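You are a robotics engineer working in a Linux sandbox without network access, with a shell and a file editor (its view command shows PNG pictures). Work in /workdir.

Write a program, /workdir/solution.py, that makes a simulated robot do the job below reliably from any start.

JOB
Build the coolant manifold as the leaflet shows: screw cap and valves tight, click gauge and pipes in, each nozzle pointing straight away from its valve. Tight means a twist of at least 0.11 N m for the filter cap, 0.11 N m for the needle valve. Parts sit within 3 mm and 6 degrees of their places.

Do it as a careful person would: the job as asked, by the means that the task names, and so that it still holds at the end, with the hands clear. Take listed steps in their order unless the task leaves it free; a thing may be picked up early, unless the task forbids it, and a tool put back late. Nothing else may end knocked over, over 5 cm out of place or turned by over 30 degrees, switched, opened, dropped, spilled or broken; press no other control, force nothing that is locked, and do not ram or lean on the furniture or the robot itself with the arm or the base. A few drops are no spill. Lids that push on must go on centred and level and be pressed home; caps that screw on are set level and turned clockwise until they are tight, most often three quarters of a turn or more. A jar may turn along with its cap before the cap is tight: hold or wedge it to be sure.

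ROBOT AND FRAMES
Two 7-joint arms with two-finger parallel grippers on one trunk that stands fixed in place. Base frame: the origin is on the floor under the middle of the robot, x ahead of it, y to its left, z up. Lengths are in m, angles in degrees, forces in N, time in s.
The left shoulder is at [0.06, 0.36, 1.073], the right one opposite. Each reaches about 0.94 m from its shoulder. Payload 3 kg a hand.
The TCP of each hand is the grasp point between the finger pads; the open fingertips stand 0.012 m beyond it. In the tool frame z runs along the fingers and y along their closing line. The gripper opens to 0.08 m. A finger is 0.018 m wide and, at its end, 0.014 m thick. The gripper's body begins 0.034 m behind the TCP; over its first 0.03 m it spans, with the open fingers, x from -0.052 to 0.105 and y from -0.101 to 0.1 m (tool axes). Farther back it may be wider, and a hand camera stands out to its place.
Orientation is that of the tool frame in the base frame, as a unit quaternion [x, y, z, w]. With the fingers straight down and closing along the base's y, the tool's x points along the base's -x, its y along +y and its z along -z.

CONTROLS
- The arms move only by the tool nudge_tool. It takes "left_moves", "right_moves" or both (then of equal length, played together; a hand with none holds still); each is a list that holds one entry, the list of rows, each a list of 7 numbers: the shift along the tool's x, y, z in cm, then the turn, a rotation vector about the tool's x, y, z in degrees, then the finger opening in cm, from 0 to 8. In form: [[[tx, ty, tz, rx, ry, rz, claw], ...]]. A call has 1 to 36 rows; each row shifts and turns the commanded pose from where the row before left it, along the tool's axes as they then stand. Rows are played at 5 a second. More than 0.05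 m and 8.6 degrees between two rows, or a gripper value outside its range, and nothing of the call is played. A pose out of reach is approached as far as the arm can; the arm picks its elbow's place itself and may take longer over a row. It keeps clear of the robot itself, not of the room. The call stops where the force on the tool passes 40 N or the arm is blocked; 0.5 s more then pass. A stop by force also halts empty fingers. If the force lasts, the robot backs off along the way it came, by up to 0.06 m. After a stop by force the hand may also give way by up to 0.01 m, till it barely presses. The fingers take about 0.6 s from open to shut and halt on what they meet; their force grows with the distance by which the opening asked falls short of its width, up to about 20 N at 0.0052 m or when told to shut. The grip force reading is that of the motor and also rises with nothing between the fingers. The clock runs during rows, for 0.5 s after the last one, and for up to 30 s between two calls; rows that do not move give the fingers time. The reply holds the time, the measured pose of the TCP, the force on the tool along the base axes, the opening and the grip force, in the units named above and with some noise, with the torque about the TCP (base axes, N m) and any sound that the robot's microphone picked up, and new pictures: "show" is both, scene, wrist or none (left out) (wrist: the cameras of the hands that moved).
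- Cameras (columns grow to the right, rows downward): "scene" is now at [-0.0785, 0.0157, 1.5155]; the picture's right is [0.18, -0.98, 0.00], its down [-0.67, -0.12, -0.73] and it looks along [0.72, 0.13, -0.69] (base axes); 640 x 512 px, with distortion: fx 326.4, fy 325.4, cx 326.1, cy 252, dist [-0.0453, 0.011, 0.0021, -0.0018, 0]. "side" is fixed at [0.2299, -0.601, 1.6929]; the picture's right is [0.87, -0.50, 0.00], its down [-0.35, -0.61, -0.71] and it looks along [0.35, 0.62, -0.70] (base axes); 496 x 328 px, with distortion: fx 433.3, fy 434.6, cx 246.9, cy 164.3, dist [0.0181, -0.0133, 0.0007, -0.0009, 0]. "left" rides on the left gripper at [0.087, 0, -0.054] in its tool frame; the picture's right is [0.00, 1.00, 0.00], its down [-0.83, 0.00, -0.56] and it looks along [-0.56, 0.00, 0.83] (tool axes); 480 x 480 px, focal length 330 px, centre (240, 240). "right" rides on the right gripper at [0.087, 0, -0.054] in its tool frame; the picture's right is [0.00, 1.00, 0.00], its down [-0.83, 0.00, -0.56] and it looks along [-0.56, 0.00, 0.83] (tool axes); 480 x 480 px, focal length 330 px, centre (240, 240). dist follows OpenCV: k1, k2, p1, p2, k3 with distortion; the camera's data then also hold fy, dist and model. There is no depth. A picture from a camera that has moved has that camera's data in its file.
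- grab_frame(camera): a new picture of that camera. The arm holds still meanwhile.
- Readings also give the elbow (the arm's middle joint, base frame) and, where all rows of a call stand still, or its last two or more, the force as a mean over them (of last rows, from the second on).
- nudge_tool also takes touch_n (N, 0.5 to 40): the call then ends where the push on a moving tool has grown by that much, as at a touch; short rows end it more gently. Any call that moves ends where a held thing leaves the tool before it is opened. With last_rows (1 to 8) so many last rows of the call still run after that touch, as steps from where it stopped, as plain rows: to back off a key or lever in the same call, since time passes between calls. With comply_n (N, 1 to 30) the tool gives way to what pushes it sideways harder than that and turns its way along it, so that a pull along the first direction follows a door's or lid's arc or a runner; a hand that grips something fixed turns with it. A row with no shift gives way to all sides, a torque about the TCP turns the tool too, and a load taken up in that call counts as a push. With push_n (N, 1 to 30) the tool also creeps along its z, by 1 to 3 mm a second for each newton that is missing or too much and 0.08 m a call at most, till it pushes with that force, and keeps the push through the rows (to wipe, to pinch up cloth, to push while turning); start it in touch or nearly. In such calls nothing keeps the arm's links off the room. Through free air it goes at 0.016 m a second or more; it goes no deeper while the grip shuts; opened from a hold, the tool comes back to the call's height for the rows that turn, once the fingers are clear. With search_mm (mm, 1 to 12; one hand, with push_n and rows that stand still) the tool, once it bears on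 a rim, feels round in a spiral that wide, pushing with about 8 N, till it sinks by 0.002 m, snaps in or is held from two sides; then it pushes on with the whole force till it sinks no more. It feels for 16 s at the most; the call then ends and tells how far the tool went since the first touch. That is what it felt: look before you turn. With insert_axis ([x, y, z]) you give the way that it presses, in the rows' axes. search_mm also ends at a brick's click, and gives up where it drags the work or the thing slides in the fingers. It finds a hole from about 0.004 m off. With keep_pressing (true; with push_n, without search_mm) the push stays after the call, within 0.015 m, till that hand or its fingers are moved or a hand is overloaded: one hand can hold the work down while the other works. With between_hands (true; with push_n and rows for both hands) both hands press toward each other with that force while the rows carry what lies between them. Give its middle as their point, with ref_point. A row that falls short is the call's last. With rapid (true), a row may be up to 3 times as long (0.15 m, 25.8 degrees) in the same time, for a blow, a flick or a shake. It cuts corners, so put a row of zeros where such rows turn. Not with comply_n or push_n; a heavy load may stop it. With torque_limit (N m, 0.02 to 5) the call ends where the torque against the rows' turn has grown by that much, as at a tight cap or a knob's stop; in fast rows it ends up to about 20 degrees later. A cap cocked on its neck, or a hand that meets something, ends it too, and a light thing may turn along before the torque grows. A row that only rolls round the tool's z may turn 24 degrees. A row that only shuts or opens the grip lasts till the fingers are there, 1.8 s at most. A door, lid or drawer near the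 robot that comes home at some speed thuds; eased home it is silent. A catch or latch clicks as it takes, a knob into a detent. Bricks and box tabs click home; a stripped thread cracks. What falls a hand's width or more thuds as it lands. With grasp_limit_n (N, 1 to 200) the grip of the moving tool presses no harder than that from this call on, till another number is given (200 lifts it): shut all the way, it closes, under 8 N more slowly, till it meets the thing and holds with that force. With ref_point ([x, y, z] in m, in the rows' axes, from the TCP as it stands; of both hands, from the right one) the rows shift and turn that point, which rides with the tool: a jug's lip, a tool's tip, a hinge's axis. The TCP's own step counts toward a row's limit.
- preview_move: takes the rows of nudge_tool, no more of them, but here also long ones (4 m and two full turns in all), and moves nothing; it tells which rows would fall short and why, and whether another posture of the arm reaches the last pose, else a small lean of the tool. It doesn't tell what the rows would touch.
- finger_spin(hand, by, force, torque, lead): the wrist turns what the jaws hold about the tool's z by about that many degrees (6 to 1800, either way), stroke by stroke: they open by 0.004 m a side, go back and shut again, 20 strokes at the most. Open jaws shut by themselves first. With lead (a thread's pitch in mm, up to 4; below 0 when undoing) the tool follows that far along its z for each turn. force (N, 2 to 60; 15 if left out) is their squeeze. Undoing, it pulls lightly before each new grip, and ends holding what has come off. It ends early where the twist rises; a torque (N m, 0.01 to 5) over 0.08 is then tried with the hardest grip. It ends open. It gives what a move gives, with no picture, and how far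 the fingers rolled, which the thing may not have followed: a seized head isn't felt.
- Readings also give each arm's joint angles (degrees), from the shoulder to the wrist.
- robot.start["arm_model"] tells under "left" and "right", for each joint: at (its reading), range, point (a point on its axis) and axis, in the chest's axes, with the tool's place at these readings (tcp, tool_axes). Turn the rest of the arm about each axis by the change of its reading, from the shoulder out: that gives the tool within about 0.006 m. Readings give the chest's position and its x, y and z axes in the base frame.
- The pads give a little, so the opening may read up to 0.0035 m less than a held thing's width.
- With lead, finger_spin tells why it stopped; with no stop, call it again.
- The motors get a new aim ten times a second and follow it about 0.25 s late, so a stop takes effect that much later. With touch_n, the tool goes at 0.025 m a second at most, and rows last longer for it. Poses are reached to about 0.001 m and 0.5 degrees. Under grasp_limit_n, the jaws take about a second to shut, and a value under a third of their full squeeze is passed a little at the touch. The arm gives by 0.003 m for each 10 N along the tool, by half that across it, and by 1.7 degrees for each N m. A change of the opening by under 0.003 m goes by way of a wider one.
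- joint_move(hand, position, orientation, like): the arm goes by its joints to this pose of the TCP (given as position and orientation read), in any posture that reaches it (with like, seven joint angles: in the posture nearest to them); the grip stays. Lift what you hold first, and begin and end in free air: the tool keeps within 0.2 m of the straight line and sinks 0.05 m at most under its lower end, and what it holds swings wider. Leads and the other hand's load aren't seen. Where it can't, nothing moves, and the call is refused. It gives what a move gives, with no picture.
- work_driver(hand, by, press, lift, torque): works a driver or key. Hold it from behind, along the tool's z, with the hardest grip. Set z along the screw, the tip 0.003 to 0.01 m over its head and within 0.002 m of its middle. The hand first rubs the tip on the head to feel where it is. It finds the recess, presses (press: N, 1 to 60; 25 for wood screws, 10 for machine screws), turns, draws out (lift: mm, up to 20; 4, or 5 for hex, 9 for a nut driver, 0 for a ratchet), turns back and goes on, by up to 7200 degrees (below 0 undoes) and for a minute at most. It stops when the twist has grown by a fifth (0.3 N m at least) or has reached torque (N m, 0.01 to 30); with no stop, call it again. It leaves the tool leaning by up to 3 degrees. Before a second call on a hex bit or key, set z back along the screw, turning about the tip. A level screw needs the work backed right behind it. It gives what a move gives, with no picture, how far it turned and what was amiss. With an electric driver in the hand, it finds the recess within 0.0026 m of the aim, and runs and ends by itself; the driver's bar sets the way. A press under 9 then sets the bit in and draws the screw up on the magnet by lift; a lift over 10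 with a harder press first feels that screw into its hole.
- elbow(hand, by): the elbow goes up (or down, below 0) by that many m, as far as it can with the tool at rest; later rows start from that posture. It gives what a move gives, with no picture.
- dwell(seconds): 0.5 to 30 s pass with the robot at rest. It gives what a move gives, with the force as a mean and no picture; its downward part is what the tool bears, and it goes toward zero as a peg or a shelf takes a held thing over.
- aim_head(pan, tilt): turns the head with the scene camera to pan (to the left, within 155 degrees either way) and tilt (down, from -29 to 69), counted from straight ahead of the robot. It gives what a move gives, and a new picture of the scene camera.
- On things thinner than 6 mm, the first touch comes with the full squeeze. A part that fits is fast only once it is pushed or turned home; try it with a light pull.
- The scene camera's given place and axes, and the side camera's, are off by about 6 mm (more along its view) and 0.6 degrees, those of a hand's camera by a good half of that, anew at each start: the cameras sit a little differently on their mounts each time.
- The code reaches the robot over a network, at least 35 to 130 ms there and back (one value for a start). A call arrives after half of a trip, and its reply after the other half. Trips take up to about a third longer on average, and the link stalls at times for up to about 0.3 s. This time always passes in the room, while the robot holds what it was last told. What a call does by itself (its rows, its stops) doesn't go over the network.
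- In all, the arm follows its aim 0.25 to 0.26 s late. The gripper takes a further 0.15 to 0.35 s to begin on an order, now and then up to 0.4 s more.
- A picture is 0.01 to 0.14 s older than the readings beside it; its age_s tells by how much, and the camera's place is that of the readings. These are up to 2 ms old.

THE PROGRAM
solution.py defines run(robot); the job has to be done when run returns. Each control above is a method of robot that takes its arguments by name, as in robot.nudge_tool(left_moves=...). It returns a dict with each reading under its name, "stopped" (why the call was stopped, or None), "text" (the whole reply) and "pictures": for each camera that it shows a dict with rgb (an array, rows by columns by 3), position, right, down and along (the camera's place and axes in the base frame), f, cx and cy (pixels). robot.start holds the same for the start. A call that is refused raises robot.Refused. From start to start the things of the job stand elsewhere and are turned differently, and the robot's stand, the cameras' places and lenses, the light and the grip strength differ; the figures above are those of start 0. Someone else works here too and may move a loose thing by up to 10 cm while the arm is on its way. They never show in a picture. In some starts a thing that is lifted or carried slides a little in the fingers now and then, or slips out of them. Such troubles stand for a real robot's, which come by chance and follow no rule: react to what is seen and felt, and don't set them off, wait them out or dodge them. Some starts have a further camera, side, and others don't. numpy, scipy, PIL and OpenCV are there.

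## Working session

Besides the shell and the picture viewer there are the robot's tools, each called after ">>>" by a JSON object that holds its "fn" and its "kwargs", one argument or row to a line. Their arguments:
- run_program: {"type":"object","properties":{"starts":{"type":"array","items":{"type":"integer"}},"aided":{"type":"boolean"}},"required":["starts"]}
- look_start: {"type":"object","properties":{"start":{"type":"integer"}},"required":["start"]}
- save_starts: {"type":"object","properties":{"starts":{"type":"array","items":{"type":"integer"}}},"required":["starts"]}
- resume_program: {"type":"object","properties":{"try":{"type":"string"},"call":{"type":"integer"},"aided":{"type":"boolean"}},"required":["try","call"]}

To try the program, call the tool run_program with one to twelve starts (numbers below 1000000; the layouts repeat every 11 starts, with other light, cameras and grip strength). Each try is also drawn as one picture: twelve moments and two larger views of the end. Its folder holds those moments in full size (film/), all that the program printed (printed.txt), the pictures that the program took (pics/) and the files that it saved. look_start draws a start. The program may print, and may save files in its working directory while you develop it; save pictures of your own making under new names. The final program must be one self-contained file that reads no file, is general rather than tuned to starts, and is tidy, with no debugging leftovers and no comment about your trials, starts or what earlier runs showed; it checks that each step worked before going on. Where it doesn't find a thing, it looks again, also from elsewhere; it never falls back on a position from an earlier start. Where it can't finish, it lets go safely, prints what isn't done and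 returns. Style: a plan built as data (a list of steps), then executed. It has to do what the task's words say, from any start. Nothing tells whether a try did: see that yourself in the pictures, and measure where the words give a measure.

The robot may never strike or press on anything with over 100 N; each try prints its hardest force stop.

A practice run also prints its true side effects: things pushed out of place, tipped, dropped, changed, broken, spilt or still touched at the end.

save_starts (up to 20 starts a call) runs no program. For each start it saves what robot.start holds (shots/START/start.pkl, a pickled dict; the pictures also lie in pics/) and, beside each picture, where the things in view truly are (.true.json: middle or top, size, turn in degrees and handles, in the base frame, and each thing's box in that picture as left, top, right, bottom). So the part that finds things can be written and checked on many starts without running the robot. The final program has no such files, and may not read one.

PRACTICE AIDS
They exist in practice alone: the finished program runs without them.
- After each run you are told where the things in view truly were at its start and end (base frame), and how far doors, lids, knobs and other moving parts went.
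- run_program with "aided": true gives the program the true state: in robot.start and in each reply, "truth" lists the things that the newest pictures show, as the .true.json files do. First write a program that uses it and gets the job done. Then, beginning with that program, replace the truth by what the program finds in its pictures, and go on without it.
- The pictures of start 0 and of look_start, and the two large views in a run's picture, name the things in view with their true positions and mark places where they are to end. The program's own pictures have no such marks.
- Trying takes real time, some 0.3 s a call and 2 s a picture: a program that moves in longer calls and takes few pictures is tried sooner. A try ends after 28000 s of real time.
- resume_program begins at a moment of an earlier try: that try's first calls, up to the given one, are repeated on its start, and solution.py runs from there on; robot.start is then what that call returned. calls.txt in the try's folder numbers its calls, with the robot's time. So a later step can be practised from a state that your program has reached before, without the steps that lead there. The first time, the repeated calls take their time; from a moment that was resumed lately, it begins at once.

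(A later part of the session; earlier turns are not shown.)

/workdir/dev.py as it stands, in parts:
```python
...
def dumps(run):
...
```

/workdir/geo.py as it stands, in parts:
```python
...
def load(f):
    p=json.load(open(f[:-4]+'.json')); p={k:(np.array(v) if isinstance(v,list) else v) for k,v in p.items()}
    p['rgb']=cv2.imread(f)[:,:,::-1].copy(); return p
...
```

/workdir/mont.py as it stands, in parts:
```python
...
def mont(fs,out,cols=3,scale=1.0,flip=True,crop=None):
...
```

```bash
cd /workdir && cat src/50_build.py
```

```text
# ---------------------------------------------------------------- building

HOVER = 45 * MM
HOPS = [(0, 0), (1.6, 0), (-1.6, 0), (0.8, 1.4), (-0.8, -1.4), (-0.8, 1.4), (0.8, -1.4), (3.2, 0), (-3.2, 0),
        (2.4, 1.4), (-2.4, -1.4), (-2.4, 1.4), (2.4, -1.4), (4.8, 0), (-4.8, 0)]


class Builder(Scout):
    """Does the steps of the plan."""

    def __init__(self, robot):
        super().__init__(robot)
        self.served = []

    # ---- the hand's small moves

    def feel(self, arm, goal, force, step=2.5 * MM):
        """Goes straight to a pose unless it touches something; tells whether it did."""
        stopped = arm.play(arm.rows([goal], step) + arm.still(1), touch_n=force)
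        log("feel", str(stopped)[:20], arm.force)
        if stopped and "as much as was asked" not in stopped:
            raise Setback("the %s arm stopped: %s" % (arm.side, stopped))
        return bool(stopped)

    def press(self, arm, force, seconds, **options):
        arm.play(arm.still(round(5 * seconds)), push_n=force, insert_axis=(-UP @ arm.tool[:3, :3]).tolist(), **options)
        log("press", arm.reply["stopped"], arm.force, arm.heard)

    def close_on(self, arm, tool, width, slack=2.5 * MM):
        """Comes down to a pose with the fingers open and shuts them on something of a known width."""
        arm.settle(raised(tool, arm.tool[2, 3]), 1.2 * MM)
        if self.feel(arm, shifted(tool, 1.5 * MM * UP), 5, 4 * MM):
            raise Setback("the fingers met something on their way down")
        arm.settle(tool)
        if abs(arm.grip(0) - width) > slack:
            raise Setback("the fingers closed to %.1f mm instead of %.1f" % (arm.width / MM, width / MM))

    def let_go(self, arm, play=3.5 * MM, rise=HOVER):
        self.held = None
        arm.grip(arm.width + 2 * play)
        arm.move(shifted(arm.tool, rise * UP), step=0.012)

    # ---- the block

    def grip_block(self, grasp):
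        arm, block = grasp.arm, self.bench.block
        on_block = inverse(block.frame) @ grasp.tool
        arm.opening = OPEN
        self.go(arm, shifted(grasp.tool, 0.06 * UP))
        if not self.see_block([arm.look()]):
            raise Setback("the block is not where it was")
        self.close_on(arm, block.frame @ on_block, grasp.width, 3 * MM if grasp.sure else 9 * MM)
        self.held = Held(arm, block, inverse(arm.tool) @ block.frame, grasp.width)

    def release_block(self):
        arm = self.held.arm
        if lowest((arm.tool @ self.held.frame)[None], BLOCK.box)[0] > 1 * MM:
            self.feel(arm, shifted(arm.tool, (TABLE_Z - 4 * MM - (arm.tool @ self.held.frame)[2, 3]) * UP), 7, 1.5 * MM)
        frame = arm.tool @ self.held.frame
        self.bench.set_block(pose(frame[:3, 3] * [1, 1, 0] + TABLE_Z * UP, turn(UP, heading(frame[:3, 0]))))
        self.let_go(arm, 0.01, 0.06)

    def place_block(self, steps):
        """Sees to it that the block lies where the hands can work on it."""
        bench = self.bench
        goals = bench.block_goals(steps)
        carry_plan = None if goals and goals[0][0] is bench.block.frame else bench.plan_carry(goals)
        staying = [served for frame, served, _ in goals if frame is bench.block.frame]
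        if carry_plan:
            grasp, goal, served = carry_plan
            arm = grasp.arm
            log("carry", grasp.cost, goal, grasp.tool, served)
            self.grip_block(grasp)
            arm.move(shifted(arm.tool, BLOCK_LIFT * UP), step=3 * MM)
            log("lifted", arm.force, arm.reply[arm.side + "_ft_torque"])
            self.travel(arm, shifted(goal, BLOCK_LIFT * UP), bench.mounted())
            self.release_block()
            self.served = steps[:served]
            self.find_block()
        elif staying:
            self.served = steps[:staying[0]]
        else:
            pull = bench.plan_pull()
            if not pull:
                raise Setback("there is no way to bring the block within reach")
            grasp, goal = pull
            log("pull", grasp.cost, goal, grasp.tool)
            self.grip_block(grasp)
            grasp.arm.move(shifted(grasp.arm.tool, goal[:3, 3] - grasp.tool[:3, 3]), step=6 * MM)
            self.release_block()
            self.find_block()

    # ---- the parts

    def choose_grasp(self, part, step):
        """A grasp that goes straight to the seat if there is one, else one that gets the part nearer to it."""
        bench = self.bench
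        direct = [grasp for grasp in bench.grasps(part) if grasp.sure or step.facing is None]
        plan = bench.transfer(part, direct, bench.seat_frames(step))
        if not part.step and (not plan or plan[0] > 9):
            grasps = bench.grasps(part, spare=True)
            other = bench.transfer(part, grasps, bench.seat_frames(step, True))
            plan = other if other and (not plan or other[0] + 4 < plan[0]) else plan
            for frames in () if plan else bench.table_frames(part, step):
                plan = plan or bench.transfer(part, grasps, frames)
        return plan and plan[1]

    def take(self, part, step):
        """Measures a part from two sides and picks it up."""
        grasp = self.choose_grasp(part, step)
        if not grasp:
            self.served = []
            raise Setback("there is no way to take the %s" % part.kind.name)
        arm, kind, planned, tool = grasp.arm, part.kind, part.frame, grasp.tool
        if len(self.sightings[arm]) < 2:
            self.calibrate(arm, 0.17)
        views = self.look_at(part.middle, 0.24 if kind.bent else 0.19, 1, arm, unlike=(tool @ CAMERA_MOUNT)[:3, 2])
        for hovering in (False, True):
            if hovering:
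                arm.opening = grasp.opening
                self.go(arm, shifted(tool, HOVER * UP))
                views.append(arm.look())
            if views and not self.see_part(part, views):
                return self.find_part(part)
            axis = 0 if abs(planned[2, 2]) > 0.95 else 2
            turned = wrap(heading(part.frame[:3, axis]) - heading(planned[:3, axis]))
            spin = turn(UP, turned if axis or kind.bent else 0.0)
            grip = carry(inverse(planned), carry(grasp.tool, 4 * MM * UP))
            tool = pose(carry(part.frame, grip) - 4 * MM * spin @ grasp.tool[:3, 2], spin @ grasp.tool[:3, :3])
            tool = self.bench.above_floor(tool[None], grasp.opening, carry(part.frame, grip))[0]
            if np.linalg.norm(tool[:3, 3] - grasp.tool[:3, 3]) > 8 * MM or abs(turned) > 15:
                return None
        log("grasp", grasp.cost, arm.side, lean_of(tool), grasp.sure, grasp.width)
        self.close_on(arm, tool, grasp.width)
        view, shape = arm.look(), kind.shape.above(part.sunk)
        in_hand = between_pads(inverse(view.tool) @ part.frame, kind, grasp.sure)
        axes = pad_axes(view.tool)
        nozzle_shows = kind.bent and in_hand[0, 0] > 0.3
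        frame, quality = fit_shape(shape, view.tool @ in_hand, [view], [0.6, 0.2, 0.1, 0, 0.2, 2 * nozzle_shows],
                                   (2, 1, 0.7), axes, grip)
        log("closed", quality, arm.width, arm.reply[arm.side + "_grip_force"], ((frame - view.tool @ in_hand)[:3, 3] @ axes / MM).round(1), angle_between(frame[:3, 0], (view.tool @ in_hand)[:3, 0]))
        dump("closed", arm, part, in_hand, view)
        if part.step and self.feel(arm, shifted(arm.tool, 5 * MM * UP), 3, 1 * MM):
            part.fast = True
            return self.let_go(arm)
        self.held = Held(arm, part, inverse(view.tool) @ frame, arm.width, grasp.sure, shape, quality)
        rise = part.sunk + 15 * MM
        part.step, part.sunk = None, 0.0
        return arm.move(shifted(arm.tool, rise * UP), step=6 * MM)

    def tool_for(self, frame):
        return frame @ inverse(self.held.frame)

    def put(self, step):
        """Brings the held part to its seat, or, where that can't be done, to a better place on the table."""
        bench, held = self.bench, self.held
        for any_facing in (False, True) if held.sure or step.facing is None else (True,):
            frames = bench.seat_frames(step, any_facing)
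            cost = bench.put_costs(held.arm, held.thing, held.frame, held.width, frames)
            cost += 0.3 * angle_between((frames @ inverse(held.frame))[:, :3, 0], held.arm.tool[:3, 0]) / 180
            if np.isfinite(cost.min()):
                facing = heading((inverse(bench.block.frame) @ frames[cost.argmin()])[:3, 0])
                return self.insert(stopover(step) if any_facing else step, facing, not any_facing)
        return self.set_down(step)

    def set_down(self, step):
        arm, part, in_hand, width = self.held[:4]
        for frames in self.bench.table_frames(part, step):
            cost = self.bench.put_costs(arm, part, in_hand, width, frames)
            if np.isfinite(cost.min()):
                frame = frames[cost.argmin()]
                log("set down", frame)
                self.go(arm, self.tool_for(shifted(frame, 20 * MM * UP)))
                self.see_held(arm.look())
                arm.settle(self.tool_for(shifted(frame, 4 * MM * UP)))
                self.feel(arm, self.tool_for(shifted(frame, -5 * MM * UP)), 1.5, 0.7 * MM)
                part.frame = shifted(frame, -2 * MM * UP)
                self.let_go(arm, 6 * MM)
                return self.find_part(part) if frame[2, 2] < -0.2 else None
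        raise Setback("there is no place to put the %s" % part.kind.name)

    def insert(self, step, facing, for_good):
        """Lets the held part down into its hole and, if it is held right for that, makes it fast."""
        bench = self.bench
        arm, part = self.held[:2]
        clear = 20 + (54 if step.part is CAP else step.rim)

        def above(height):
            return self.tool_for(bench.block.frame @ seat(step, height, facing))

        def foot():
            return ((arm.tool @ self.held.frame)[2, 3] - TABLE_Z) / MM

        self.go(arm, above(clear))
        view, planned = arm.look(), above(0)
        self.see_held(view)
        if not self.see_block([view]):
            return self.find_block()
        if np.linalg.norm((above(0) - planned)[:2, 3]) > 10 * MM:
            return None
        arm.heard = ""
        if part.kind.bent:
            shift = self.find_mouth(above, step.rim, self.see_foot(view))
            touched = shift is not None and self.feel(arm, shifted(above(step.rest - 7 if for_good else step.home), shift), 3, 1.5 * MM)
        else:
            arm.settle(above(clear - 14), 0.4 * MM)
            touched = self.feel(arm, above(step.rest + (-7 if for_good else 1.5)), 3, 1.5 * MM)
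        log("down", foot(), ((arm.tool - above(foot()))[:3, 3] / MM).round(1))
        if touched and for_good and step.rest + 1.5 < foot() < step.rim - 1.5:
            self.press(arm, 7, 3)
        if touched and not part.kind.bent and foot() > step.rest + (1.8 if for_good else 4):
            self.press(arm, 8 if for_good else 2, 2, search_mm=4)
            log("searched", foot(), arm.reply["text"].split("first touch")[-1][:30])
        for force in (10, 16):
            if touched and for_good and step.fastening == "click" and "snap" not in arm.heard and -3 < foot() - step.rest < 4:
                self.press(arm, force, 2)
        log("in", foot(), arm.heard)
        if "snap" not in arm.heard and not -5 < foot() - step.rest < (12 if part.kind.bent and not for_good else 4):
            arm.move(shifted(arm.tool, (clear - foot()) * MM * UP), step=5 * MM)
            raise Setback("the %s doesn't go into its hole" % part.kind.name)
        part.step, part.fast = step, step.fastening == "drop" or "snap" in arm.heard
        self.seat_part(part, step.home if part.fast else step.rest, facing)
        if step.fastening == "screw" and lean_of(arm.tool) < 3:
            self.held = None
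            return self.spin(arm, part)
        return self.let_go(arm)

    def find_mouth(self, above, rim, aim):
        """Dips the held pipe's foot at spots round its aim until it sinks in; returns the shift to go on with, or None.

        A pipe would swing between the pads if its foot were dragged over the block, so it is lifted for each new spot.
        """
        arm, height = self.held.arm, rim + 6
        axes = pad_axes(arm.tool)[:, :2]
        for hop in HOPS:
            shift = aim + axes @ hop * MM
            arm.settle(shifted(above(height), shift), 0.4 * MM)
            touched = self.feel(arm, shifted(above(rim - 8), shift), 7, 1 * MM)
            height = (arm.tool[2, 3] - above(0)[2, 3]) / MM
            log("hop", hop, height, ((arm.tool - above(height))[:3, 3] @ axes / MM).round(1), (shift @ axes / MM).round(1))
            if not touched or height < rim - 4:
                return axes[:, 1] * (shift @ axes[:, 1])
            height += 3
            arm.move(shifted(arm.tool, 3 * MM * UP))
        return None

    def seat_part(self, part, height, facing=None):
        part.frame = self.bench.block.frame @ seat(part.step, height, facing)
        part.sunk = max(0.0, (38 if part.kind is STRAINER else 30) - height) * MM

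    def screw(self, part):
        """Takes a part that sits on its thread with the hand upright, and screws it tight."""
        bench, kind = self.bench, part.kind
        tools = pose(carry(part.frame, kind.grip) + 4 * MM * UP, hand_axes(np.arange(0, 360, 15.0)))
        opening = kind.width + 12 * MM
        costs = np.array([bench.rate(arm, tools, opening, bench.obstacles(part), HOVER) + 0.5 * (arm is not self.busy) for arm in bench.arms])
        if not np.isfinite(costs.min()):
            self.served = []
            raise Setback("the %s is out of reach for screwing" % kind.name)
        side, index = np.unravel_index(costs.argmin(), costs.shape)
        arm, on_block = bench.arms[side], inverse(bench.block.frame) @ tools[index]
        arm.opening = opening
        self.go(arm, shifted(tools[index], HOVER * UP))
        if not self.see_block([arm.look()]):
            return self.find_block()
        self.close_on(arm, bench.block.frame @ on_block, kind.width)
        return self.spin(arm, part)

    def spin(self, arm, part):
        step = part.step
        for _ in range(3):
            reply = arm.note(self.robot.finger_spin(hand=arm.side, by=1800, force=15, torque=TWIST, lead=step.lead))
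            log("spin", reply["stopped"], reply.get("fingers rolled"), reply.get("strokes"), arm.tool[:3, 3], arm.width, arm.heard)
            if reply["stopped"]:
                break
        arm.opening = arm.width
        part.fast = "torque asked for" in str(reply["stopped"])
        self.seat_part(part, step.home if part.fast else step.rest)
        self.let_go(arm, 2 * MM)

    def check(self, part):
        """Looks whether a part sits at its place, and notes how it does sit."""
        bench, step = self.bench, part.step
        views = self.look_at(part.middle, 0.21, 1, self.busy, off_plumb=40.0)
        if not self.see_block(views, without=part):
            self.find_block()
            views = self.look_at(part.middle, 0.21, 1, off_plumb=40.0)
            self.see_block(views, without=part)
        frame, quality = fit_shape(part.kind.shape.above(part.sunk), part.frame, views, [0.3, 0.3, 4, 0, 0, 10 * part.kind.bent], (5, 3, 2, 1, 1))
        log("check", quality, frame, part.frame)
        dump("check", self.busy, part, part.frame, views[0])
        if quality < GOOD_FIT:
            part.fast = False
            return self.find_part(part)
        part.frame = read_dial(frame, views) if part.kind is GAUGE else frame
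        off = inverse(bench.block.frame @ seat(step, step.home)) @ part.frame
        log("off", off[2, 3], heading(off[:3, 0]))
        part.fast &= bool(off[2, 3] < 2.5 * MM)
        if part.fast and part.kind.bent and abs(heading(off[:3, 0])) > 6:
            print("Not right: the %s has clicked in %.0f degrees askew" % (part.kind.name, abs(heading(off[:3, 0]))))
        return None

    def part_for(self, step):
        bench = self.bench
        if self.held:
            return self.held.thing
        own = [part for part in bench.mounted() if part.step.title == step.title]
        loose = [part for part in bench.parts if part.kind is step.part and not part.step]
        hole = carry(bench.block.frame, seat(step, 0)[:3, 3])
        return (own or sorted(loose, key=lambda part: 9 if part.frame is None else np.linalg.norm(part.middle - hole)))[0]

    def advance(self, step):
        """Does the next thing that a step needs; tells whether the step is done."""
        part = self.part_for(step)
        if self.held:
            self.put(step)
        elif part.frame is None:
            self.find_part(part)
        elif step not in self.served:
            self.place_block(PLAN[PLAN.index(step):])
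        elif part.step and step.fastening == "screw":
            self.screw(part)
        else:
            self.take(part, step)
        if part.step and not self.held:
            self.check(part)
        return part.step is step and part.fast

    def recover(self):
        """After a setback: notes what is still in the hand, frees the hand if it is empty, and finds the block."""
        arm = self.busy
        if not arm:
            return
        held = self.held
        arm.grip(0 if held else arm.opening)
        if held and held.thing is self.bench.block:
            self.release_block()
        elif not held or arm.width < held.width - 4 * MM:
            self.let_go(arm, 5 * MM if not held else 0.0)
            if held:
                held.thing.frame = arm.tool @ held.frame
                self.find_part(held.thing)
        self.find_block()

    def persist(self, work):
        """Repeats a piece of work until it is done, recovering from a few setbacks; tells whether it got done."""
        setbacks, upset = 0, False
        for _ in range(30):
            try:
                if upset:
                    self.recover()
                upset = False
                if work():
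                    return True
            except (Setback, self.robot.Refused) as trouble:
                print("  setback: %s" % str(trouble).split(";")[0][:110])
                log("SETBACK", trouble)
                setbacks, upset = setbacks + 1, True
                if setbacks > 5:
                    break
        return False

    def withdraw(self):
        """Puts down whatever is still held, and takes the hand away."""
        arm = self.busy
        for action in (lambda: self.held.thing is self.bench.block and self.release_block(),
                       lambda: self.set_down(PLAN[0]),
                       lambda: self.feel(arm, shifted(arm.tool, (TABLE_Z - arm.tool[2, 3]) * UP), 3)):
            with contextlib.suppress(Setback, self.robot.Refused):
                if self.held:
                    action()
        with contextlib.suppress(Setback, self.robot.Refused):
            if self.held:
                self.let_go(arm)
            if arm:
                self.park(arm)


def run(robot):
    builder = Builder(robot)
    to_do = list(PLAN)
    if builder.persist(builder.survey):
        while to_do and builder.persist(lambda: builder.advance(to_do[0])):
            log("Done: " + to_do[0].title)
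            del to_do[0]
    builder.withdraw()
    if to_do:
        print("Not done: " + "; ".join(step.title for step in to_do))
```

```bash
cd /workdir && cat dev.py t10.py t6.py stat.sh build.sh ed.py; ls runs; ls /tmp/*.pkl /tmp/ed.py
```

```text
"""offline helpers"""
import sys,glob,json,time; sys.path.insert(0,'/workdir')
from geo import load
import sol
from sol import *
from mont import mont
class FArm:
    def __init__(s,side): s.side=side; s.mount=CAMERA_MOUNT.copy(); s.width=OPEN
def mk(f,arm=None,gap=None):
    p=load(f)
    if arm: arm.tool=View(p).given@inverse(CAMERA_MOUNT); arm.tool=arm.tool@pose(getattr(arm,'off',np.zeros(3)))
    v=View(p,arm); v.rgb=p['rgb']; v.name=f.split('/')[-1][:-4]
    if gap is not None: v.gap=gap
    return v
def truth(layout):
    things={}
    for f in glob.glob(f'/workdir/shots/{layout%11}/pics/*.true.json'):
        for t in json.load(open(f))['things']: things[(t['name'],tuple(t['centre']))]=t
    return list(things.values())
def draw(view,items,scale=2,crop=True,reach=1):
    im=cv2.resize(np.ascontiguousarray(view.rgb[:,:,::-1]),None,fx=scale,fy=scale,interpolation=cv2.INTER_CUBIC); A=[]
    im=np.clip((im/255.)**.75*255,0,255).astype(np.uint8)
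    for shape,frame in items:
        P,px,n,c=match_edges(shape,frame,view,reach*MM); q=view.project(carry(frame,P)); A.append(q)
        for a,b,w in zip(q,px,c):
            ok=w*np.exp(-(np.linalg.norm(a-b)/1.2)**2)>.5
            cv2.circle(im,tuple(np.int32((a+.5)*scale*4-2)),4,(0,255,0) if ok else (255,0,255),-1,cv2.LINE_AA,2)
    A=np.vstack(A)
    if crop and len(A):
        lo=np.maximum(A.min(0)-12,0)*scale; hi=(A.max(0)+12)*scale; im=im[int(lo[1]):int(hi[1]),int(lo[0]):int(hi[0])]
    return np.ascontiguousarray(im[::-1,::-1])
import pickle
class FakeRobot:
    def __init__(s,layout): s.start=pickle.load(open(f'/workdir/shots/{layout}/start.pkl','rb'))
def fake_bench(layout):
    rb=FakeRobot(layout); arms=[Arm(rb,k) for k in('left','right')]
    T,leaf=find_table(mk(f'/workdir/runs/008_start{layout+11}/pics/011_scene.png'))
    b=Bench(arms,T,leaf); TR=truth(layout); feet=[]
    for x in TR:
        c=np.array(x['centre']); F=pose([*c[:2],.74],turn(UP,x['yaw']))
        if 'block' in x['name']: b.block.frame=F@pose([.0155,0,0])
        elif x['name']=='valve holder': b.holders.append(Thing(VALVE_HOLDER,F))
        elif 'holder' not in x['name']:
            p=[p for p in b.parts if p.kind.name==x['name'] and p.frame is None][0]
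            if p.kind.bent: p.frame=F@pose([0,0,.006],turn(UP,-90))@pose([-.0235,0,0]); feet.append(p.frame[:3,3])
            elif x['tilt']>20:
                r=[r for r,k in p.kind.rests if abs(angle_between(r[:3,2],UP)-x['tilt'])<6][0]; az={3:-15,10:60}[layout] if c[1]>.4 else 200
                p.frame=pose([*c[:2],0],turn(UP,az+90))@shifted(r,-carry(r,p.kind.box.mean(0))*[1,1,0])
            else: p.frame=F
    feet=np.array(feet); d=feet[feet[:,1].argmax()]-feet[feet[:,1].argmin()]
    b.holders.append(Thing(PIPE_HOLDER,pose([*feet.mean(0)[:2],.74],turn(UP,heading(d)))))
    if len(b.holders)<2: b.holders.append(Thing(VALVE_HOLDER,pose([.765,-.245,.74],turn(UP,45))))
    return b
def plot(b,extra=[]):
    im=np.zeros((300,420,3),np.uint8); I=inverse(b.table)
    def dot(P,c):
        for x,y,_ in carry(I,P): cv2.circle(im,(int(210-y*333),int(130-x*333)),0,c,-1)
    dot(b.obstacles(),(200,200,200)); dot(carry(b.table,np.array([(x,y,0) for x in(-.35,.35) for y in np.arange(-.6,.6,.01)])),(0,100,0))
    for P,c in extra: dot(P,c)
    return im
def dumps(run):
    out=[]
    with open(f'{run}/dump.pkl','rb') as f:
        while True:
            try: out.append(pickle.load(f))
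            except EOFError: break
    views=[]
    for f in sorted(glob.glob(f'{run}/pics/*_left.png')+glob.glob(f'{run}/pics/*_right.png')):
        j=json.load(open(f[:-4]+'.json')); views.append((f,np.array(j['position'])))
    for d in out:
        c=d.get("given",d["tool"]@CAMERA_MOUNT)[:3,3]
        f=min(views,key=lambda v:np.linalg.norm(v[1]-c))[0] if 'n' not in d else views[d['n']+2][0]
        a=FArm(d['side']); a.mount=d['mount']; a.width=d['gap']; j=load(f); a.off=(inverse(View(j).given@inverse(CAMERA_MOUNT))@d['tool'])[:3,3]; d['file']=f; d['arm']=a
    return out
def dview(d): return mk(d['file'],d['arm'])
KINDS={k.name:k for k in (VALVE,GAUGE,STRAINER,CAP,SHORT,MIDDLE,TALL)}
# offline: chains of grasps for dropped parts
from t9 import *
def chain(b,p,s):
    B=Builder.__new__(Builder); B.bench=b; out=[]
    for _ in range(6):
        g=B.choose_grasp(p,s)
        if not g: return out+['NONE']
        o='%s%d'%(g.arm.side[0],lean_of(g.tool))+('' if g.tool[2,0]<=1e-3 else 'hi')
        for anyf in (False,True) if g.sure or s.facing is None else (True,):
            fr=b.seat_frames(s,anyf); c=b.put_costs(g.arm,p,g.frame,g.width,fr)
            if np.isfinite(c.min()): break
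        if np.isfinite(c.min()):
            F=fr[c.argmin()]; T=F@inverse(g.frame); out.append(o+'>seat%d%s'%(lean_of(T),'' if T[2,0]<=1e-3 else 'hi'))
            if not anyf: return out
            p.step=stopover(s); B.seat_part(p,s.rest,heading((inverse(b.block.frame)@F)[:3,0])); continue
        p.step=None; p.sunk=0
        for fr in b.table_frames(p,s):
            c=b.put_costs(g.arm,p,g.frame,g.width,fr)
            if np.isfinite(c.min()): p.frame=shifted(fr[c.argmin()],-.002*UP); break
        else: return out+[o+'>NOPLACE']
        out.append(o+'>table(t%d)'%angle_between(p.frame[:3,2],UP))
        if p.frame[2,2]<-.2: p.frame=pose(p.frame[:3,3]*[1,1,0],turn(UP,heading(p.frame[:3,0])))@p.kind.tilted(82 if p.kind is VALVE else 90)
    return out+['LOOP']
GOAL={0:(.65,.03,90),1:(.64,.03,90),2:(.66,.02,90),3:(.68,.105,-137),4:(.61,-.02,91),6:(.69,.16,105),8:(.62,.1,75),9:(.62,.05,90),10:(.61,-.02,91)}
for seed in range(int(sys.argv[1]),int(sys.argv[2])):
    r=np.random.default_rng(seed); L=r.choice(list(GOAL)); b=copy.deepcopy(BS[L]); b.unknown=.045
    K={k.name:k for k in (*KINDS.values(),BLOCK,PIPE_HOLDER,VALVE_HOLDER)}
    for t in b.parts+b.holders+[b.block]: t.kind=K[t.kind.name]
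    k=int(r.choice(eval(sys.argv[3]))); s=PLAN[k]; p=b.parts[k]; B=Builder.__new__(Builder); B.bench=b
    x,y,a=GOAL[L]; b.block.frame=pose([x,y,.74],turn(UP,a))
    for q in b.parts[6:]: q.sunk=.02
    for q,st in list(zip(b.parts,PLAN))[:k]: q.step=st; B.seat_part(q,st.home)
    src=p.frame[:3,3]; p.sunk=0
    for _ in range(999):
        rests=[x for x in p.kind.rests if x[0][2,2]<.9]; rest=rests[r.integers(len(rests))][0]; c=src+(b.block.frame[:3,3]-src)*r.uniform(0,.6)+r.normal(0,.05,3)
        p.frame=pose(c*[1,1,0],turn(UP,r.uniform(0,360)))@shifted(rest,-carry(rest,p.kind.box.mean(0))*[1,1,0])
        P=carry(p.frame,p.kind.points)
        if b.table_margin(P).min()>0 and box_gap(pose(P[::3]),PLUMB,b.obstacles(p)).min()>.002: break
    t=time.time(); gap=box_gap(pose(P[::3]),PLUMB,b.obstacles(p)).min()
    print(seed,'L%d'%L,p.kind.name[:6],'t%d'%angle_between(p.frame[:3,2],UP),c[:2].round(2),'foot->%d'%heading(-p.frame[:3,2]),'gap%d'%(gap/MM),*chain(b,p,s),'t%.0f'%(time.time()-t),flush=True)
import sys; sys.path.insert(0,'/workdir')
from dev import *
sol.log=lambda *a:None
for L in map(int,sys.argv[1:]):
    b=fake_bench(L); B=Builder.__new__(Builder); B.bench=b; t=time.time(); b.unknown=.045
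    if L==5: b.arms=b.arms[1:]
    for p in b.parts:
        if p.kind.bent: p.sunk=.02
    todo=list(PLAN); out=[]
    for _ in range(6):
        if not todo: break
        goals=b.block_goals(todo); c=None if goals and goals[0][0] is b.block.frame else b.plan_carry(goals)
        st=[s for f,s,_ in goals if f is b.block.frame]
        if c:
            g,goal,served=c; F=goal@inverse(g.tool)@b.block.frame
            out.append('| carry %.1f %s x%.0f l%.0f -> %s %.0f:'%(g.cost,g.arm.side[0],(inverse(b.block.frame)@g.tool)[0,3]*1000,lean_of(g.tool),F[:2,3].round(2),heading(F[:3,0]))); b.set_block(F)
        elif st: served=st[0]; out.append('| stay')
        else:
            p=b.plan_pull()
            if not p: out.append('STUCK'); break
            d=p[1][:3,3]-p[0].tool[:3,3]; b.set_block(shifted(b.block.frame,d)); out.append('| pull %s'%d[:2].round(2)); continue
        for s in todo[:served]:
            p=[p for p in b.parts if p.kind is s.part and not p.step][0]
            g=B.choose_grasp(p,s)
            direct=g and np.isfinite(b.put_costs(g.arm,p,g.frame,g.width,b.seat_frames(s)).min())
            out.append('%s%.1f/%d%s%s'%(g.arm.side[0],g.cost,lean_of(g.tool),'' if g.sure else '?','' if direct else '*') if g else 'NONE')
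            p.step=s; B.seat_part(p,s.home)
        todo=todo[served:]
    print(L,*out,'t%.0f'%(time.time()-t),flush=True)
# per part: grasp lean, held shift, down, searched, in, off
for d in runs/$1_start*; do echo "== ${d#runs/}"; awk '
$2=="grasp"{g=$4" l"$5} $2=="held"{h=$3"/"$4" "$5$6$7} $2=="down"{d=d" "$3} $2=="searched"{d=d" s"$3} $2=="in"{d=d" in"$3$4} $2=="off"{o=$4} $2=="SETBACK"{d=d" !"}
$2=="Done:"{ if ($0 ~ pat) printf "%s %s: %s held %s |%s | yaw %.1f\n",$4,$5,g,h,d,o; d=""}' pat="${2:-pipe}" $d/log.txt; done
cat src/*.py > sol.py

def sub(p,pairs):
    p='/workdir/src/'+p
    s=open(p).read()
    for a,b in pairs:
        assert s.count(a)==1,(p,a,s.count(a))
        s=s.replace(a,b)
    open(p,'w').write(s)
def cut(p,a,b,new):
    p='/workdir/src/'+p
    s=open(p).read(); i=s.index(a); j=s.index(b,i+1) if b else len(s); open(p,'w').write(s[:i]+new+s[j:])
002_start0
003_start1
004_start1
005_start1
006_start1
007_start1
008_start11
008_start12
008_start13
008_start14
008_start15
008_start16
008_start17
008_start18
008_start19
008_start20
008_start21
009_start4
010_start4
010_start6
011_start11
011_start12
011_start13
011_start14
011_start15
011_start16
011_start17
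011_start18
011_start19
011_start20
011_start21
012_start12
012_start15
013_start15
014_start11
014_start13
014_start14
014_start15
014_start16
014_start17
014_start18
014_start19
014_start20
014_start21
015_start22
015_start24
015_start25
015_start26
015_start27
015_start28
015_start29
015_start32
/tmp/benches.pkl
/tmp/cal008.pkl
/tmp/ed.py
```

```bash
cd /workdir && sh build.sh && export OMP_NUM_THREADS=1 && (timeout 550 python3 t6.py 0 1 2 3 4 5 > /tmp/t6a.txt 2>&1 &) ; timeout 550 python3 t6.py 6 7 8 9 10 > /tmp/t6b.txt 2>&1; sleep 20; cat /tmp/t6a.txt /tmp/t6b.txt; for s in 24 25 28; do echo == $s; grep -n -i "setback\|to be found" runs/015_start$s/log.txt | cut -c1-200; done
```

```text
0 | carry 12.2 l x-2 l12 -> [0.6 0.1] 90: l0.0/0 r0.0/0 l0.0/0 l0.0/0 l0.0/0 l0.9/19 r2.3/19 r0.1/4 r0.3/4 t24
1 | carry 5.0 l x-2 l0 -> [0.61 0.14] 90: r0.0/0 r0.0/0 l0.0/0 l0.0/0 l0.0/0 l0.0/0 r3.2/35 r1.2/19 r4.0/39 t23
2 | carry 20.9 l x-2 l32 -> [0.59 0.26] -90: l0.0/0 l1.0/19 l0.0/0 l0.0/0 l0.0/0 l0.0/0 | carry 8.7 l x5 l0 -> [0.64 0.01] -90: r2.4/24 r1.6/24 r0.8/14 t42
3 | carry 11.6 l x-2 l12 -> [0.6 0. ] 90: r0.0/0 r0.0/0 l0.0/0 l0.0/0 l0.6/9 l2.9/14?* r2.3/19 r0.0/0 r1.0/19 t19
4 | carry 4.8 l x-2 l0 -> [0.65 0.08] 90: r0.0/0 r0.0/0 l0.7/9 l0.0/0 l0.0/0 l0.0/0 r2.3/19 r0.0/4 r1.2/24 t25
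6 | carry 8.8 l x-2 l12 -> [0.69 0.17] 106: l0.7/0 r0.6/9 l0.0/0 l0.0/0 l0.0/0 l0.8/9 r3.1/39 r2.4/39 l2.5/29 t19
7 | pull [-0.07  0.02] | carry 17.5 l x-2 l22 -> [0.65 0.58] 90: l0.0/0 l0.0/0 l0.0/0 l0.0/0 l0.0/0 l0.0/0 | carry 11.5 l x5 l12 -> [0.67 0.03] 90: r2.3/19 r0.0/4 r0.8/14 t35
8 | carry 4.4 l x-2 l0 -> [0.67 0.08] -105: l0.0/0 l0.0/0 l0.0/0 l0.7/9 l0.0/0 l0.4/0 r2.4/19 r0.0/0 r0.2/4 t16
9 | carry 7.8 l x-2 l0 -> [ 0.58 -0.05] -90: r0.0/0 l0.7/9 l0.9/9 l0.0/0 l0.0/0 l0.0/0 r2.4/19 r0.0/0 r0.4/4 t21
10 | carry 10.8 l x-2 l12 -> [ 0.6 -0. ] 90: l0.0/0 r0.0/0 l0.0/0 l4.8/4?* l3.0/24? l0.0/0 r2.3/19 r0.0/0 r0.0/0 t30
== 24
151: 520 SETBACK the right arm stopped: stopped in row 9 (right hand): the held thing left the tool; the commanded pose is now the measured one
251:1072 SETBACK the left arm stopped: stopped in row 15 (left hand): the held thing left the tool; the commanded pose is now the measured one
== 25
350:1427 SETBACK the right arm stopped: stopped in row 8 (right hand): the held thing left the tool; the commanded pose is now the measured one
447:1680 SETBACK the right arm stopped: stopped in row 1 (right hand): the held thing left the tool; the commanded pose is now the measured one
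== 28
287:1180 SETBACK the right arm stopped: stopped in row 8 (right hand): the held thing left the tool; the commanded pose is now the measured one
358:1360 SETBACK the short nozzle pipe is not to be found
425:1526 SETBACK the short nozzle pipe is not to be found
492:1693 SETBACK the short nozzle pipe is not to be found
559:1847 SETBACK the short nozzle pipe is not to be found
626:2015 SETBACK the short nozzle pipe is not to be found
```

```bash
cd /workdir && sed -n 275,305p runs/015_start28/log.txt | cut -c1-220; echo; sed -n 340,372p runs/015_start25/log.txt | cut -c1-220;  echo; sed -n 440,470p runs/015_start25/log.txt | cut -c1-220; ls runs/015_start28 runs/015_start28/pics | head -70 | tr '\n' ' '
```

```text
1159 go joints 6 14 15 106 -4 60 -28 | 20 14 0 107 0 60 -31
1162 go swing [-60.0, -28.0, 0.0, 140.0, 0.0, 68.0, -45.0] None 881
1165 go swing [24.0, 14.0, 0.0, 106.0, -0.0, 60.0, 92.0] None 885
1165 go right [825.1 -16.9 924.2 y112.0 t155.0] [924]
1167 go joints 25 52 -1 70 0 33 93 | 24 52 0 70 -1 33 93
1168 short nozzle pipe 0.677 [874.7 -23.8 746.2 y4.5 t0.0] [874.1 -23.4 746.2 y3.3 t0.0]
1168 go right [876.1 -23.4 857.2 y-163.5 t140.0] [877, 857]
1171 go joints 18 68 6 56 -25 17 24 | 25 68 -4 57 -7 15 14
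1172 short nozzle pipe 0.704 [874.7 -23.5 746.0 y3.6 t0.4] [874.7 -23.8 746.2 y4.5 t0.0]
1172 grasp 3.1 right 40 True 0.0072
1175 feel None [1.0, -0.2, 0.3]
1178 closed 0.603 0.0073 26.3 [1.3, -0.2, 0.1] 0.0281
1180 SETBACK the right arm stopped: stopped in row 8 (right hand): the held thing left the tool; the commanded pose is now the measured one
1184 go right [794.2 7.6 947.2 y112.3 t155.0] [947]
1188 go joints 30 46 -4 76 2 33 94 | 27 46 -1 76 -3 33 96
1189 go right [853.5 -99.0 954.0 y-54.1 t155.0] [953]
1193 go joints -4 54 33 69 -35 40 -94 | 18 49 1 70 3 36 -111
1193 elbow [-4.0, 54.0, 33.0, 69.0, -35.0, 40.0, -94.0] 915
1194 ELBOW [9.0, 50.0, 13.0, 70.0, -11.0, 36.0, -104.0] None 916
1196 block 0.671 [687.4 165.5 740.0 y105.4 t0.0] [687.6 162.7 740.0 y105.8 t0.0]
1201 go right [648.4 -165.1 1030.0 y-52.8 t180.0] [1030]
1204 go joints 3 15 17 105 -5 60 -105 | 19 15 0 105 0 60 -108
1206 go swing [-51.0, -28.0, 0.0, 139.0, 0.0, 68.0, -45.0] None 927
1207 go swing [-25.0, 15.0, 0.0, 105.0, -0.0, 60.0, -17.0] None 929
1207 go left [663.1 633.9 1028.7 y-172.6 t180.0] [1028]
1209 go joints -25 21 0 96 0 63 -17 | -24 21 0 96 0 63 -17
1210 go left [721.8 448.9 1042.1 y-172.3 t168.0] [1042]
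1212 go joints -11 31 5 77 -2 84 1 | -8 31 0 77 0 84 0
1214 go left [724.9 242.8 1041.4 y-172.7 t168.0] [1041]
1216 go joints 4 33 9 74 -4 85 19 | 10 32 0 74 0 85 17
1218 go left [673.1 57.7 1028.7 y-172.4 t180.0] [1028]

1402 go right [792.0 -227.6 949.1 y-62.7 t168.0] [949]
1406 go joints -1 37 14 88 -12 45 -101 | 10 36 0 88 0 44 -108
1407 middle nozzle pipe 0.481 [785.0 -189.7 746.3 y-5.1 t0.2] [785.3 -190.4 746.3 y-5.1 t0.2]
1408 go right [789.2 -189.7 882.3 y174.9 t180.0] [882]
1410 go joints 19 49 -9 73 8 58 14 | 13 48 0 73 0 58 18
1412 middle nozzle pipe 0.662 [785.0 -189.5 746.2 y-4.8 t0.3] [785.0 -189.7 746.3 y-5.1 t0.2]
1412 grasp 0.00134 right 0 True 0.0072
1414 feel None [-0.3, -0.5, 0.3]
1422 closed 0.723 0.0076 35.4 [0.4, -0.1, 0.0] 0.032
1424 go right [629.5 88.2 880.7 y-47.3 t179.9] [913, 913, 880]
1427 SETBACK the right arm stopped: stopped in row 8 (right hand): the held thing left the tool; the commanded pose is now the measured one
1430 go right [716.3 -146.4 966.6 y-162.0 t180.0] [966]
1432 go joints 21 31 -4 91 2 59 -1 | 18 31 0 91 0 59 0
1433 go right [794.0 -185.9 966.6 y-72.0 t180.0] [966]
1436 go joints 7 45 10 68 -8 68 -91 | 13 44 0 68 0 68 -95
1438 block 0.775 [681.1 105.1 740.0 y-137.3 t0.0] [681.4 105.8 740.0 y-137.3 t0.0]
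1439 middle nozzle pipe 0.631 [751.2 -301.0 746.6 y-84.4 t90.0] [753.3 -136.7 867.2 y23.3 t0.2]
1440 go right [720.5 59.1 985.3 y-23.6 t168.0] [985]
1443 go joints 17 43 22 73 -17 54 -117 | 32 41 0 73 1 53 -125
1443 elbow [17.0, 43.0, 22.0, 73.0, -17.0, 54.0, -117.0] 1.09e+03
1444 ELBOW [31.0, 41.0, 2.0, 74.0, 0.0, 53.0, -125.0] None 1.09e+03
1446 block 0.741 [681.2 105.5 740.0 y-137.3 t0.0] [681.1 105.1 740.0 y-137.3 t0.0]
1449 go right [820.6 -346.1 901.1 y-56.9 t180.0] [901]
1453 go joints 7 50 -9 69 8 62 -126 | 1 49 0 69 0 62 -122
1455 middle nozzle pipe 0.544 [752.2 -299.7 746.6 y-86.7 t90.0] [751.2 -301.0 746.6 y-84.4 t90.0]
1455 go right [760.9 -299.2 800.4 y-176.7 t170.0] [800]
1459 go joints 24 58 -28 75 26 65 -11 | 5 53 0 76 0 61 2
1459 elbow [24.0, 58.0, -28.0, 75.0, 26.0, 65.0, -11.0] 1.1e+03
1460 ELBOW [21.0, 56.0, -22.0, 75.0, 21.0, 63.0, -8.0] None 1.11e+03
1461 middle nozzle pipe 0.641 [752.0 -300.2 750.0 y-86.1 t93.3] [752.2 -299.7 746.6 y-86.7 t90.0]
1461 grasp 5.53 right 10 False 0.0072
1465 feel None [1.1, 0.9, 0.9]
1468 closed 0.745 0.0067 36.1 [0.2, -0.3, -0.0] 0.000116

1663 go joints 0 40 0 104 13 28 -47 | -3 40 3 104 9 28 -45
1664 middle nozzle pipe 0.652 [787.2 -319.2 749.9 y124.4 t93.4] [787.2 -317.7 746.6 y125.6 t90.0]
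1664 grasp 4.54 right 10 False 0.0072
1668 feel None [-0.1, 0.0, -0.3]
1677 closed 0.463 0.0064 36.5 [-0.2, -0.0, 0.1] 0.0027
1679 set down [788.7 -318.5 746.6 y122.9 t90.0]
1679 go right [730.0 -355.8 776.1 y-146.8 t173.0] [776]
1680 SETBACK the right arm stopped: stopped in row 1 (right hand): the held thing left the tool; the commanded pose is now the measured one
1684 go right [681.2 -362.7 966.6 y-147.4 t180.0] [966]
1686 go joints 6 19 -6 110 3 52 -35 | 0 19 0 110 0 52 -33
1688 go right [778.6 -371.1 966.6 y-42.4 t180.0] [966]
1691 go joints -9 37 10 82 -7 63 -135 | -1 36 0 81 0 63 -139
1693 block 0.827 [681.1 104.2 740.0 y-137.2 t0.0] [681.2 105.5 740.0 y-137.3 t0.0]
1694 middle nozzle pipe 0.602 [789.3 -324.1 746.6 y123.9 t90.0] [787.6 -320.4 809.3 y124.8 t93.3]
1695 go right [720.4 58.2 985.3 y-23.7 t168.0] [985]
1698 go joints 19 43 18 73 -14 54 -118 | 32 41 0 73 1 53 -125
1700 block 0.751 [681.3 105.3 740.0 y-137.3 t0.0] [681.1 104.2 740.0 y-137.2 t0.0]
1703 go right [763.0 -347.4 901.1 y-27.7 t180.0] [901]
1707 go joints -10 38 13 90 -9 53 -146 | 1 37 0 90 0 53 -152
1709 middle nozzle pipe 0.693 [789.1 -323.4 746.6 y124.1 t90.0] [789.3 -324.1 746.6 y123.9 t90.0]
1709 go right [731.4 -362.5 800.4 y-145.9 t170.0] [800]
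1712 go joints 4 41 -5 104 18 28 -49 | -3 41 3 104 9 28 -43
1713 middle nozzle pipe 0.666 [789.2 -324.9 749.9 y123.1 t93.3] [789.1 -323.4 746.6 y124.1 t90.0]
1713 grasp 4.54 right 10 False 0.0072
1717 feel None [0.3, 0.3, 1.2]
1723 closed 0.399 0.0067 36.2 [0.6, -0.0, -0.0] 0.000924
1725 set down [788.8 -333.0 746.6 y107.9 t90.0]
1725 go right [721.8 -354.2 776.1 y-161.9 t172.8] [776]
1728 go joints 14 44 -13 105 19 27 -30 | 1 42 0 105 -1 25 -17
1730 held 0.401 0.399 [0.0, 0.0, 0.3] 0
1735 feel stopped in row 11 (r [-0.7, 0.0, 0.1]
runs/015_start28: calls.txt dump.pkl film film.png log.txt pics printed.txt solution.py  runs/015_start28/pics: 000_left.json 000_left.png 000_right.json 000_right.png 000_scene.json 000_scene.png 000_side.json 000_side.png 004_scene.json 004_scene.png 008_left.json 008_left.png 010_left.json 010_left.png 013_left.json 013_left.png 016_left.json 016_left.png 018_left.json 018_left.png 024_right.json 024_right.png 027_right.json 027_right.png 031_right.json 031_right.png 035_right.json 035_right.png 042_left.json 042_left.png 044_left.json 044_left.png 048_left.json 048_left.png 051_left.json 051_left.png 053_left.json 053_left.png 058_left.json 058_left.png 071_left.json 071_left.png 073_left.json 073_left.png 076_left.json 076_left.png 079_left.json 079_left.png 082_left.json 082_left.png 084_left.json 084_left.png 089_left.json 089_left.png 092_left.json 092_left.png 106_left.json 106_left.png 112_right.json 
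```

```bash
cd /workdir && grep -n "grab_frame" runs/015_start28/calls.txt | sed -n 45,75p | cut -c1-100 | tr '\n' ';' ; echo; grep -n "left the tool" runs/015_start28/calls.txt | cut -c1-200; tail -5 runs/015_start28/calls.txt | cut -c1-200; cat mont.py geo.py
```

```text
191:191 689.4 s grab_frame;193:193 696.3 s grab_frame;197:197 702.2 s grab_frame;200:200 707.1 s grab_frame;211:211 818.7 s grab_frame;213:213 823.2 s grab_frame;215:215 829.7 s grab_frame;217:217 834.5 s grab_frame;226:226 846.6 s grab_frame;229:229 854.9 s grab_frame;241:241 873.9 s grab_frame;246:246 887.9 s grab_frame;248:248 892.0 s grab_frame;252:252 897.8 s grab_frame;258:258 908.1 s grab_frame;261:261 916.5 s grab_frame;266:266 931.5 s grab_frame;268:268 934.3 s grab_frame;270:270 937.3 s grab_frame;272:272 940.4 s grab_frame;277:277 951.1 s grab_frame;279:279 954.1 s grab_frame;284:284 974.4 s grab_frame;286:286 977.3 s grab_frame;288:288 980.4 s grab_frame;290:290 983.1 s grab_frame;292:292 985.9 s grab_frame;297:297 995.8 s grab_frame;302:302 1015.9 s grab_frame;304:304 1018.8 s grab_frame;306:306 1021.9 s grab_frame;
549 1576.4 s joint_move
550 1577.6 s nudge_tool
551 1577.8 s grab_frame
552 1589.7 s nudge_tool
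553 1592.8 s joint_move
import cv2,numpy as np,sys,glob
def mont(fs,out,cols=3,scale=1.0,flip=True,crop=None):
    ims=[]
    for f in fs:
        i=cv2.imread(f) if isinstance(f,str) else f
        if flip and isinstance(f,str) and ('left' in f.split('/')[-1] or 'right' in f.split('/')[-1]): i=i[::-1,::-1]
        if crop: i=i[crop[1]:crop[3],crop[0]:crop[2]]
        i=cv2.resize(np.ascontiguousarray(i),None,fx=scale,fy=scale,interpolation=cv2.INTER_CUBIC if scale>1 else cv2.INTER_AREA)
        if isinstance(f,str): cv2.putText(i,f.split('/')[-1][:-4],(3,14),0,.5,(0,255,255),1)
        ims.append(i)
    H=max(i.shape[0] for i in ims);W=max(i.shape[1] for i in ims)
    ims=[cv2.copyMakeBorder(i,0,H-i.shape[0],0,W-i.shape[1],0) for i in ims]
    while len(ims)%cols: ims.append(np.zeros_like(ims[0]))
    cv2.imwrite(out,np.vstack([np.hstack(ims[k:k+cols]) for k in range(0,len(ims),cols)]))
import json,cv2,numpy as np
from scipy.spatial.transform import Rotation as Rot
from scipy.optimize import least_squares
def load(f):
    p=json.load(open(f[:-4]+'.json')); p={k:(np.array(v) if isinstance(v,list) else v) for k,v in p.items()}
    p['rgb']=cv2.imread(f)[:,:,::-1].copy(); return p
def RC(p):
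    R=np.array([p['right'],p['down'],p['along']]).T
    u,_,v=np.linalg.svd(R); return u@v,p['position']
def proj(p,X,cal=None):
    R,c=RC(p); f=p['f']; cx,cy=p['cx'],p['cy']
    if cal is not None:
        c=c+R@cal[:3]; R=R@Rot.from_rotvec(cal[3:6]).as_matrix()
        if len(cal)>6: f=f*(1+cal[6])
    Y=(np.asarray(X)-c)@R
    return np.stack([cx+f*Y[...,0]/Y[...,2],cy+f*Y[...,1]/Y[...,2]],-1)
def plane(p,o,ex,ey,xr,yr,res,cal=None):
    xs=np.arange(xr[0],xr[1],res); ys=np.arange(yr[1],yr[0],-res)
    X=np.array(o)+xs[None,:,None]*np.array(ex)+ys[:,None,None]*np.array(ey)
    uv=proj(p,X,cal).astype(np.float32)
    return cv2.remap(p['rgb'],uv[...,0],uv[...,1],cv2.INTER_CUBIC)
def grid(im,xr,yr,res,step=0.01):
    im=im.copy()
    for x in np.arange(np.ceil(xr[0]/step)*step,xr[1],step):
        u=min(im.shape[1]-1,int(round((x-xr[0])/res))); im[:,u]=im[:,u]*.6+np.array([0,100,100]); cv2.putText(im,'%d'%round(x*1000),(u+1,10),0,.33,(255,255,0))
    for y in np.arange(np.ceil(yr[0]/step)*step,yr[1],step):
        v=min(im.shape[0]-1,int(round((yr[1]-y)/res))); im[v]=im[v]*.6+np.array([0,100,100]); cv2.putText(im,'%d'%round(y*1000),(1,v-1),0,.33,(255,255,0))
    return im
```

```bash
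cd /workdir && python3 -c "
from mont import mont
import glob
fs=[glob.glob('runs/015_start28/pics/%d_*.png'%k)[0] for k in (252,258,261)]
mont(fs,'/tmp/m.png',3,1.0)"
```

```text
Traceback (most recent call last):
  File "<string>", line 4, in <module>
    fs=[glob.glob('runs/015_start28/pics/%d_*.png'%k)[0] for k in (252,258,261)]
        ~~~~~~~~~~~~~~~~~~~~~~~~~~~~~~~~~~~~~~~~~~~~~^^^
IndexError: list index out of range
```

View /tmp/m.png

```text
The path /tmp/m.png does not exist. Please provide a valid path.
```

```bash
cd /workdir && ls runs/015_start28/pics | grep png | tail -32 | tr '\n' ' '; ls runs/015_start25/pics | grep png | tail -32 | tr '\n' ' '; grep -c grab_frame runs/015_start28/calls.txt
```

```text
503_right.png 508_left.png 510_left.png 512_left.png 514_left.png 516_left.png 522_right.png 527_left.png 529_left.png 531_left.png 533_left.png 535_left.png 540_right.png 545_right.png 551_left.png 553_left.png 555_left.png 557_left.png 562_right.png 564_right.png 569_left.png 571_left.png 573_left.png 575_left.png 577_left.png 582_right.png 588_left.png 590_left.png 592_left.png 594_left.png 596_left.png 601_right.png 508_right.png 510_right.png 519_right.png 522_right.png 530_right.png 532_right.png 536_right.png 539_right.png 548_right.png 550_right.png 555_right.png 558_right.png 564_right.png 566_right.png 571_right.png 574_right.png 584_right.png 586_right.png 595_right.png 598_right.png 610_right.png 612_right.png 618_right.png 621_right.png 628_right.png 631_right.png 637_right.png 640_right.png 647_right.png 649_right.png 657_right.png 660_right.png 154
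```

```bash
cd /workdir && python3 - <<'E'
import glob,json,numpy as np
for f in sorted(glob.glob('runs/015_start28/pics/*.json')):
    n=int(f.split('/')[-1][:3])
    if 255<n<320: print(f.split('/')[-1], np.round(json.load(open(f))['position'],3))
E
```

```text
264_left.json [0.71  0.667 0.824]
267_left.json [0.63  0.188 0.875]
280_left.json [0.6   0.215 0.942]
285_right.json [0.77  0.053 0.975]
287_right.json [ 0.78  -0.05   0.843]
291_right.json [ 0.779 -0.051  0.798]
297_right.json [0.741 0.078 0.996]
301_right.json [ 0.882 -0.177  1.013]
306_left.json [0.575 0.622 1.083]
308_left.json [0.648 0.44  1.11 ]
310_left.json [0.65  0.231 1.113]
312_left.json [0.588 0.045 1.082]
317_right.json [ 0.59  -0.134  1.084]
319_right.json [ 0.66  -0.321  1.114]
```

```bash
cd /workdir && python3 -c "
from mont import mont
import glob
fs=[glob.glob('runs/015_start28/pics/%d_*.png'%k)[0] for k in (291,297,301)]
mont(fs,'/tmp/m.png',3,1.0)"
```

```text
(no output)
```

View /tmp/m.png

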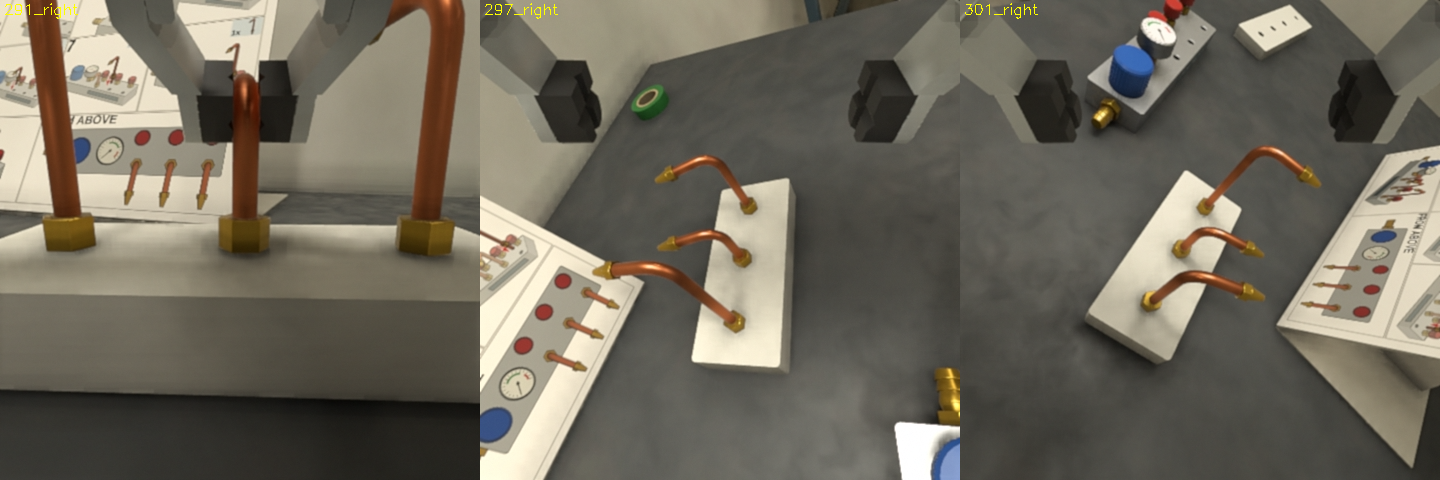

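```bash
cd /workdir && cat > t8.py <<'E'
from dev import *
run='runs/015_start25'
D=dumps(run)
mount=[d for d in D if d['side']=='right'][-1]['mount']
fs=[]
for f in sorted(glob.glob(run+'/pics/*_right.png')):
    p=np.array(json.load(open(f[:-4]+'.json'))['position'])
    if np.linalg.norm(p[:2]-[.78,-.2])<.2 and p[2]>.98: fs.append((f,p))
print([(f[-13:-10],p.round(2).tolist()) for f,p in fs])
E
python3 t8.py
```

```text
[('325', [0.82, -0.28, 0.99]), ('353', [0.82, -0.31, 1.01]), ('373', [0.63, -0.17, 1.02]), ('375', [0.82, -0.27, 1.02])]
```

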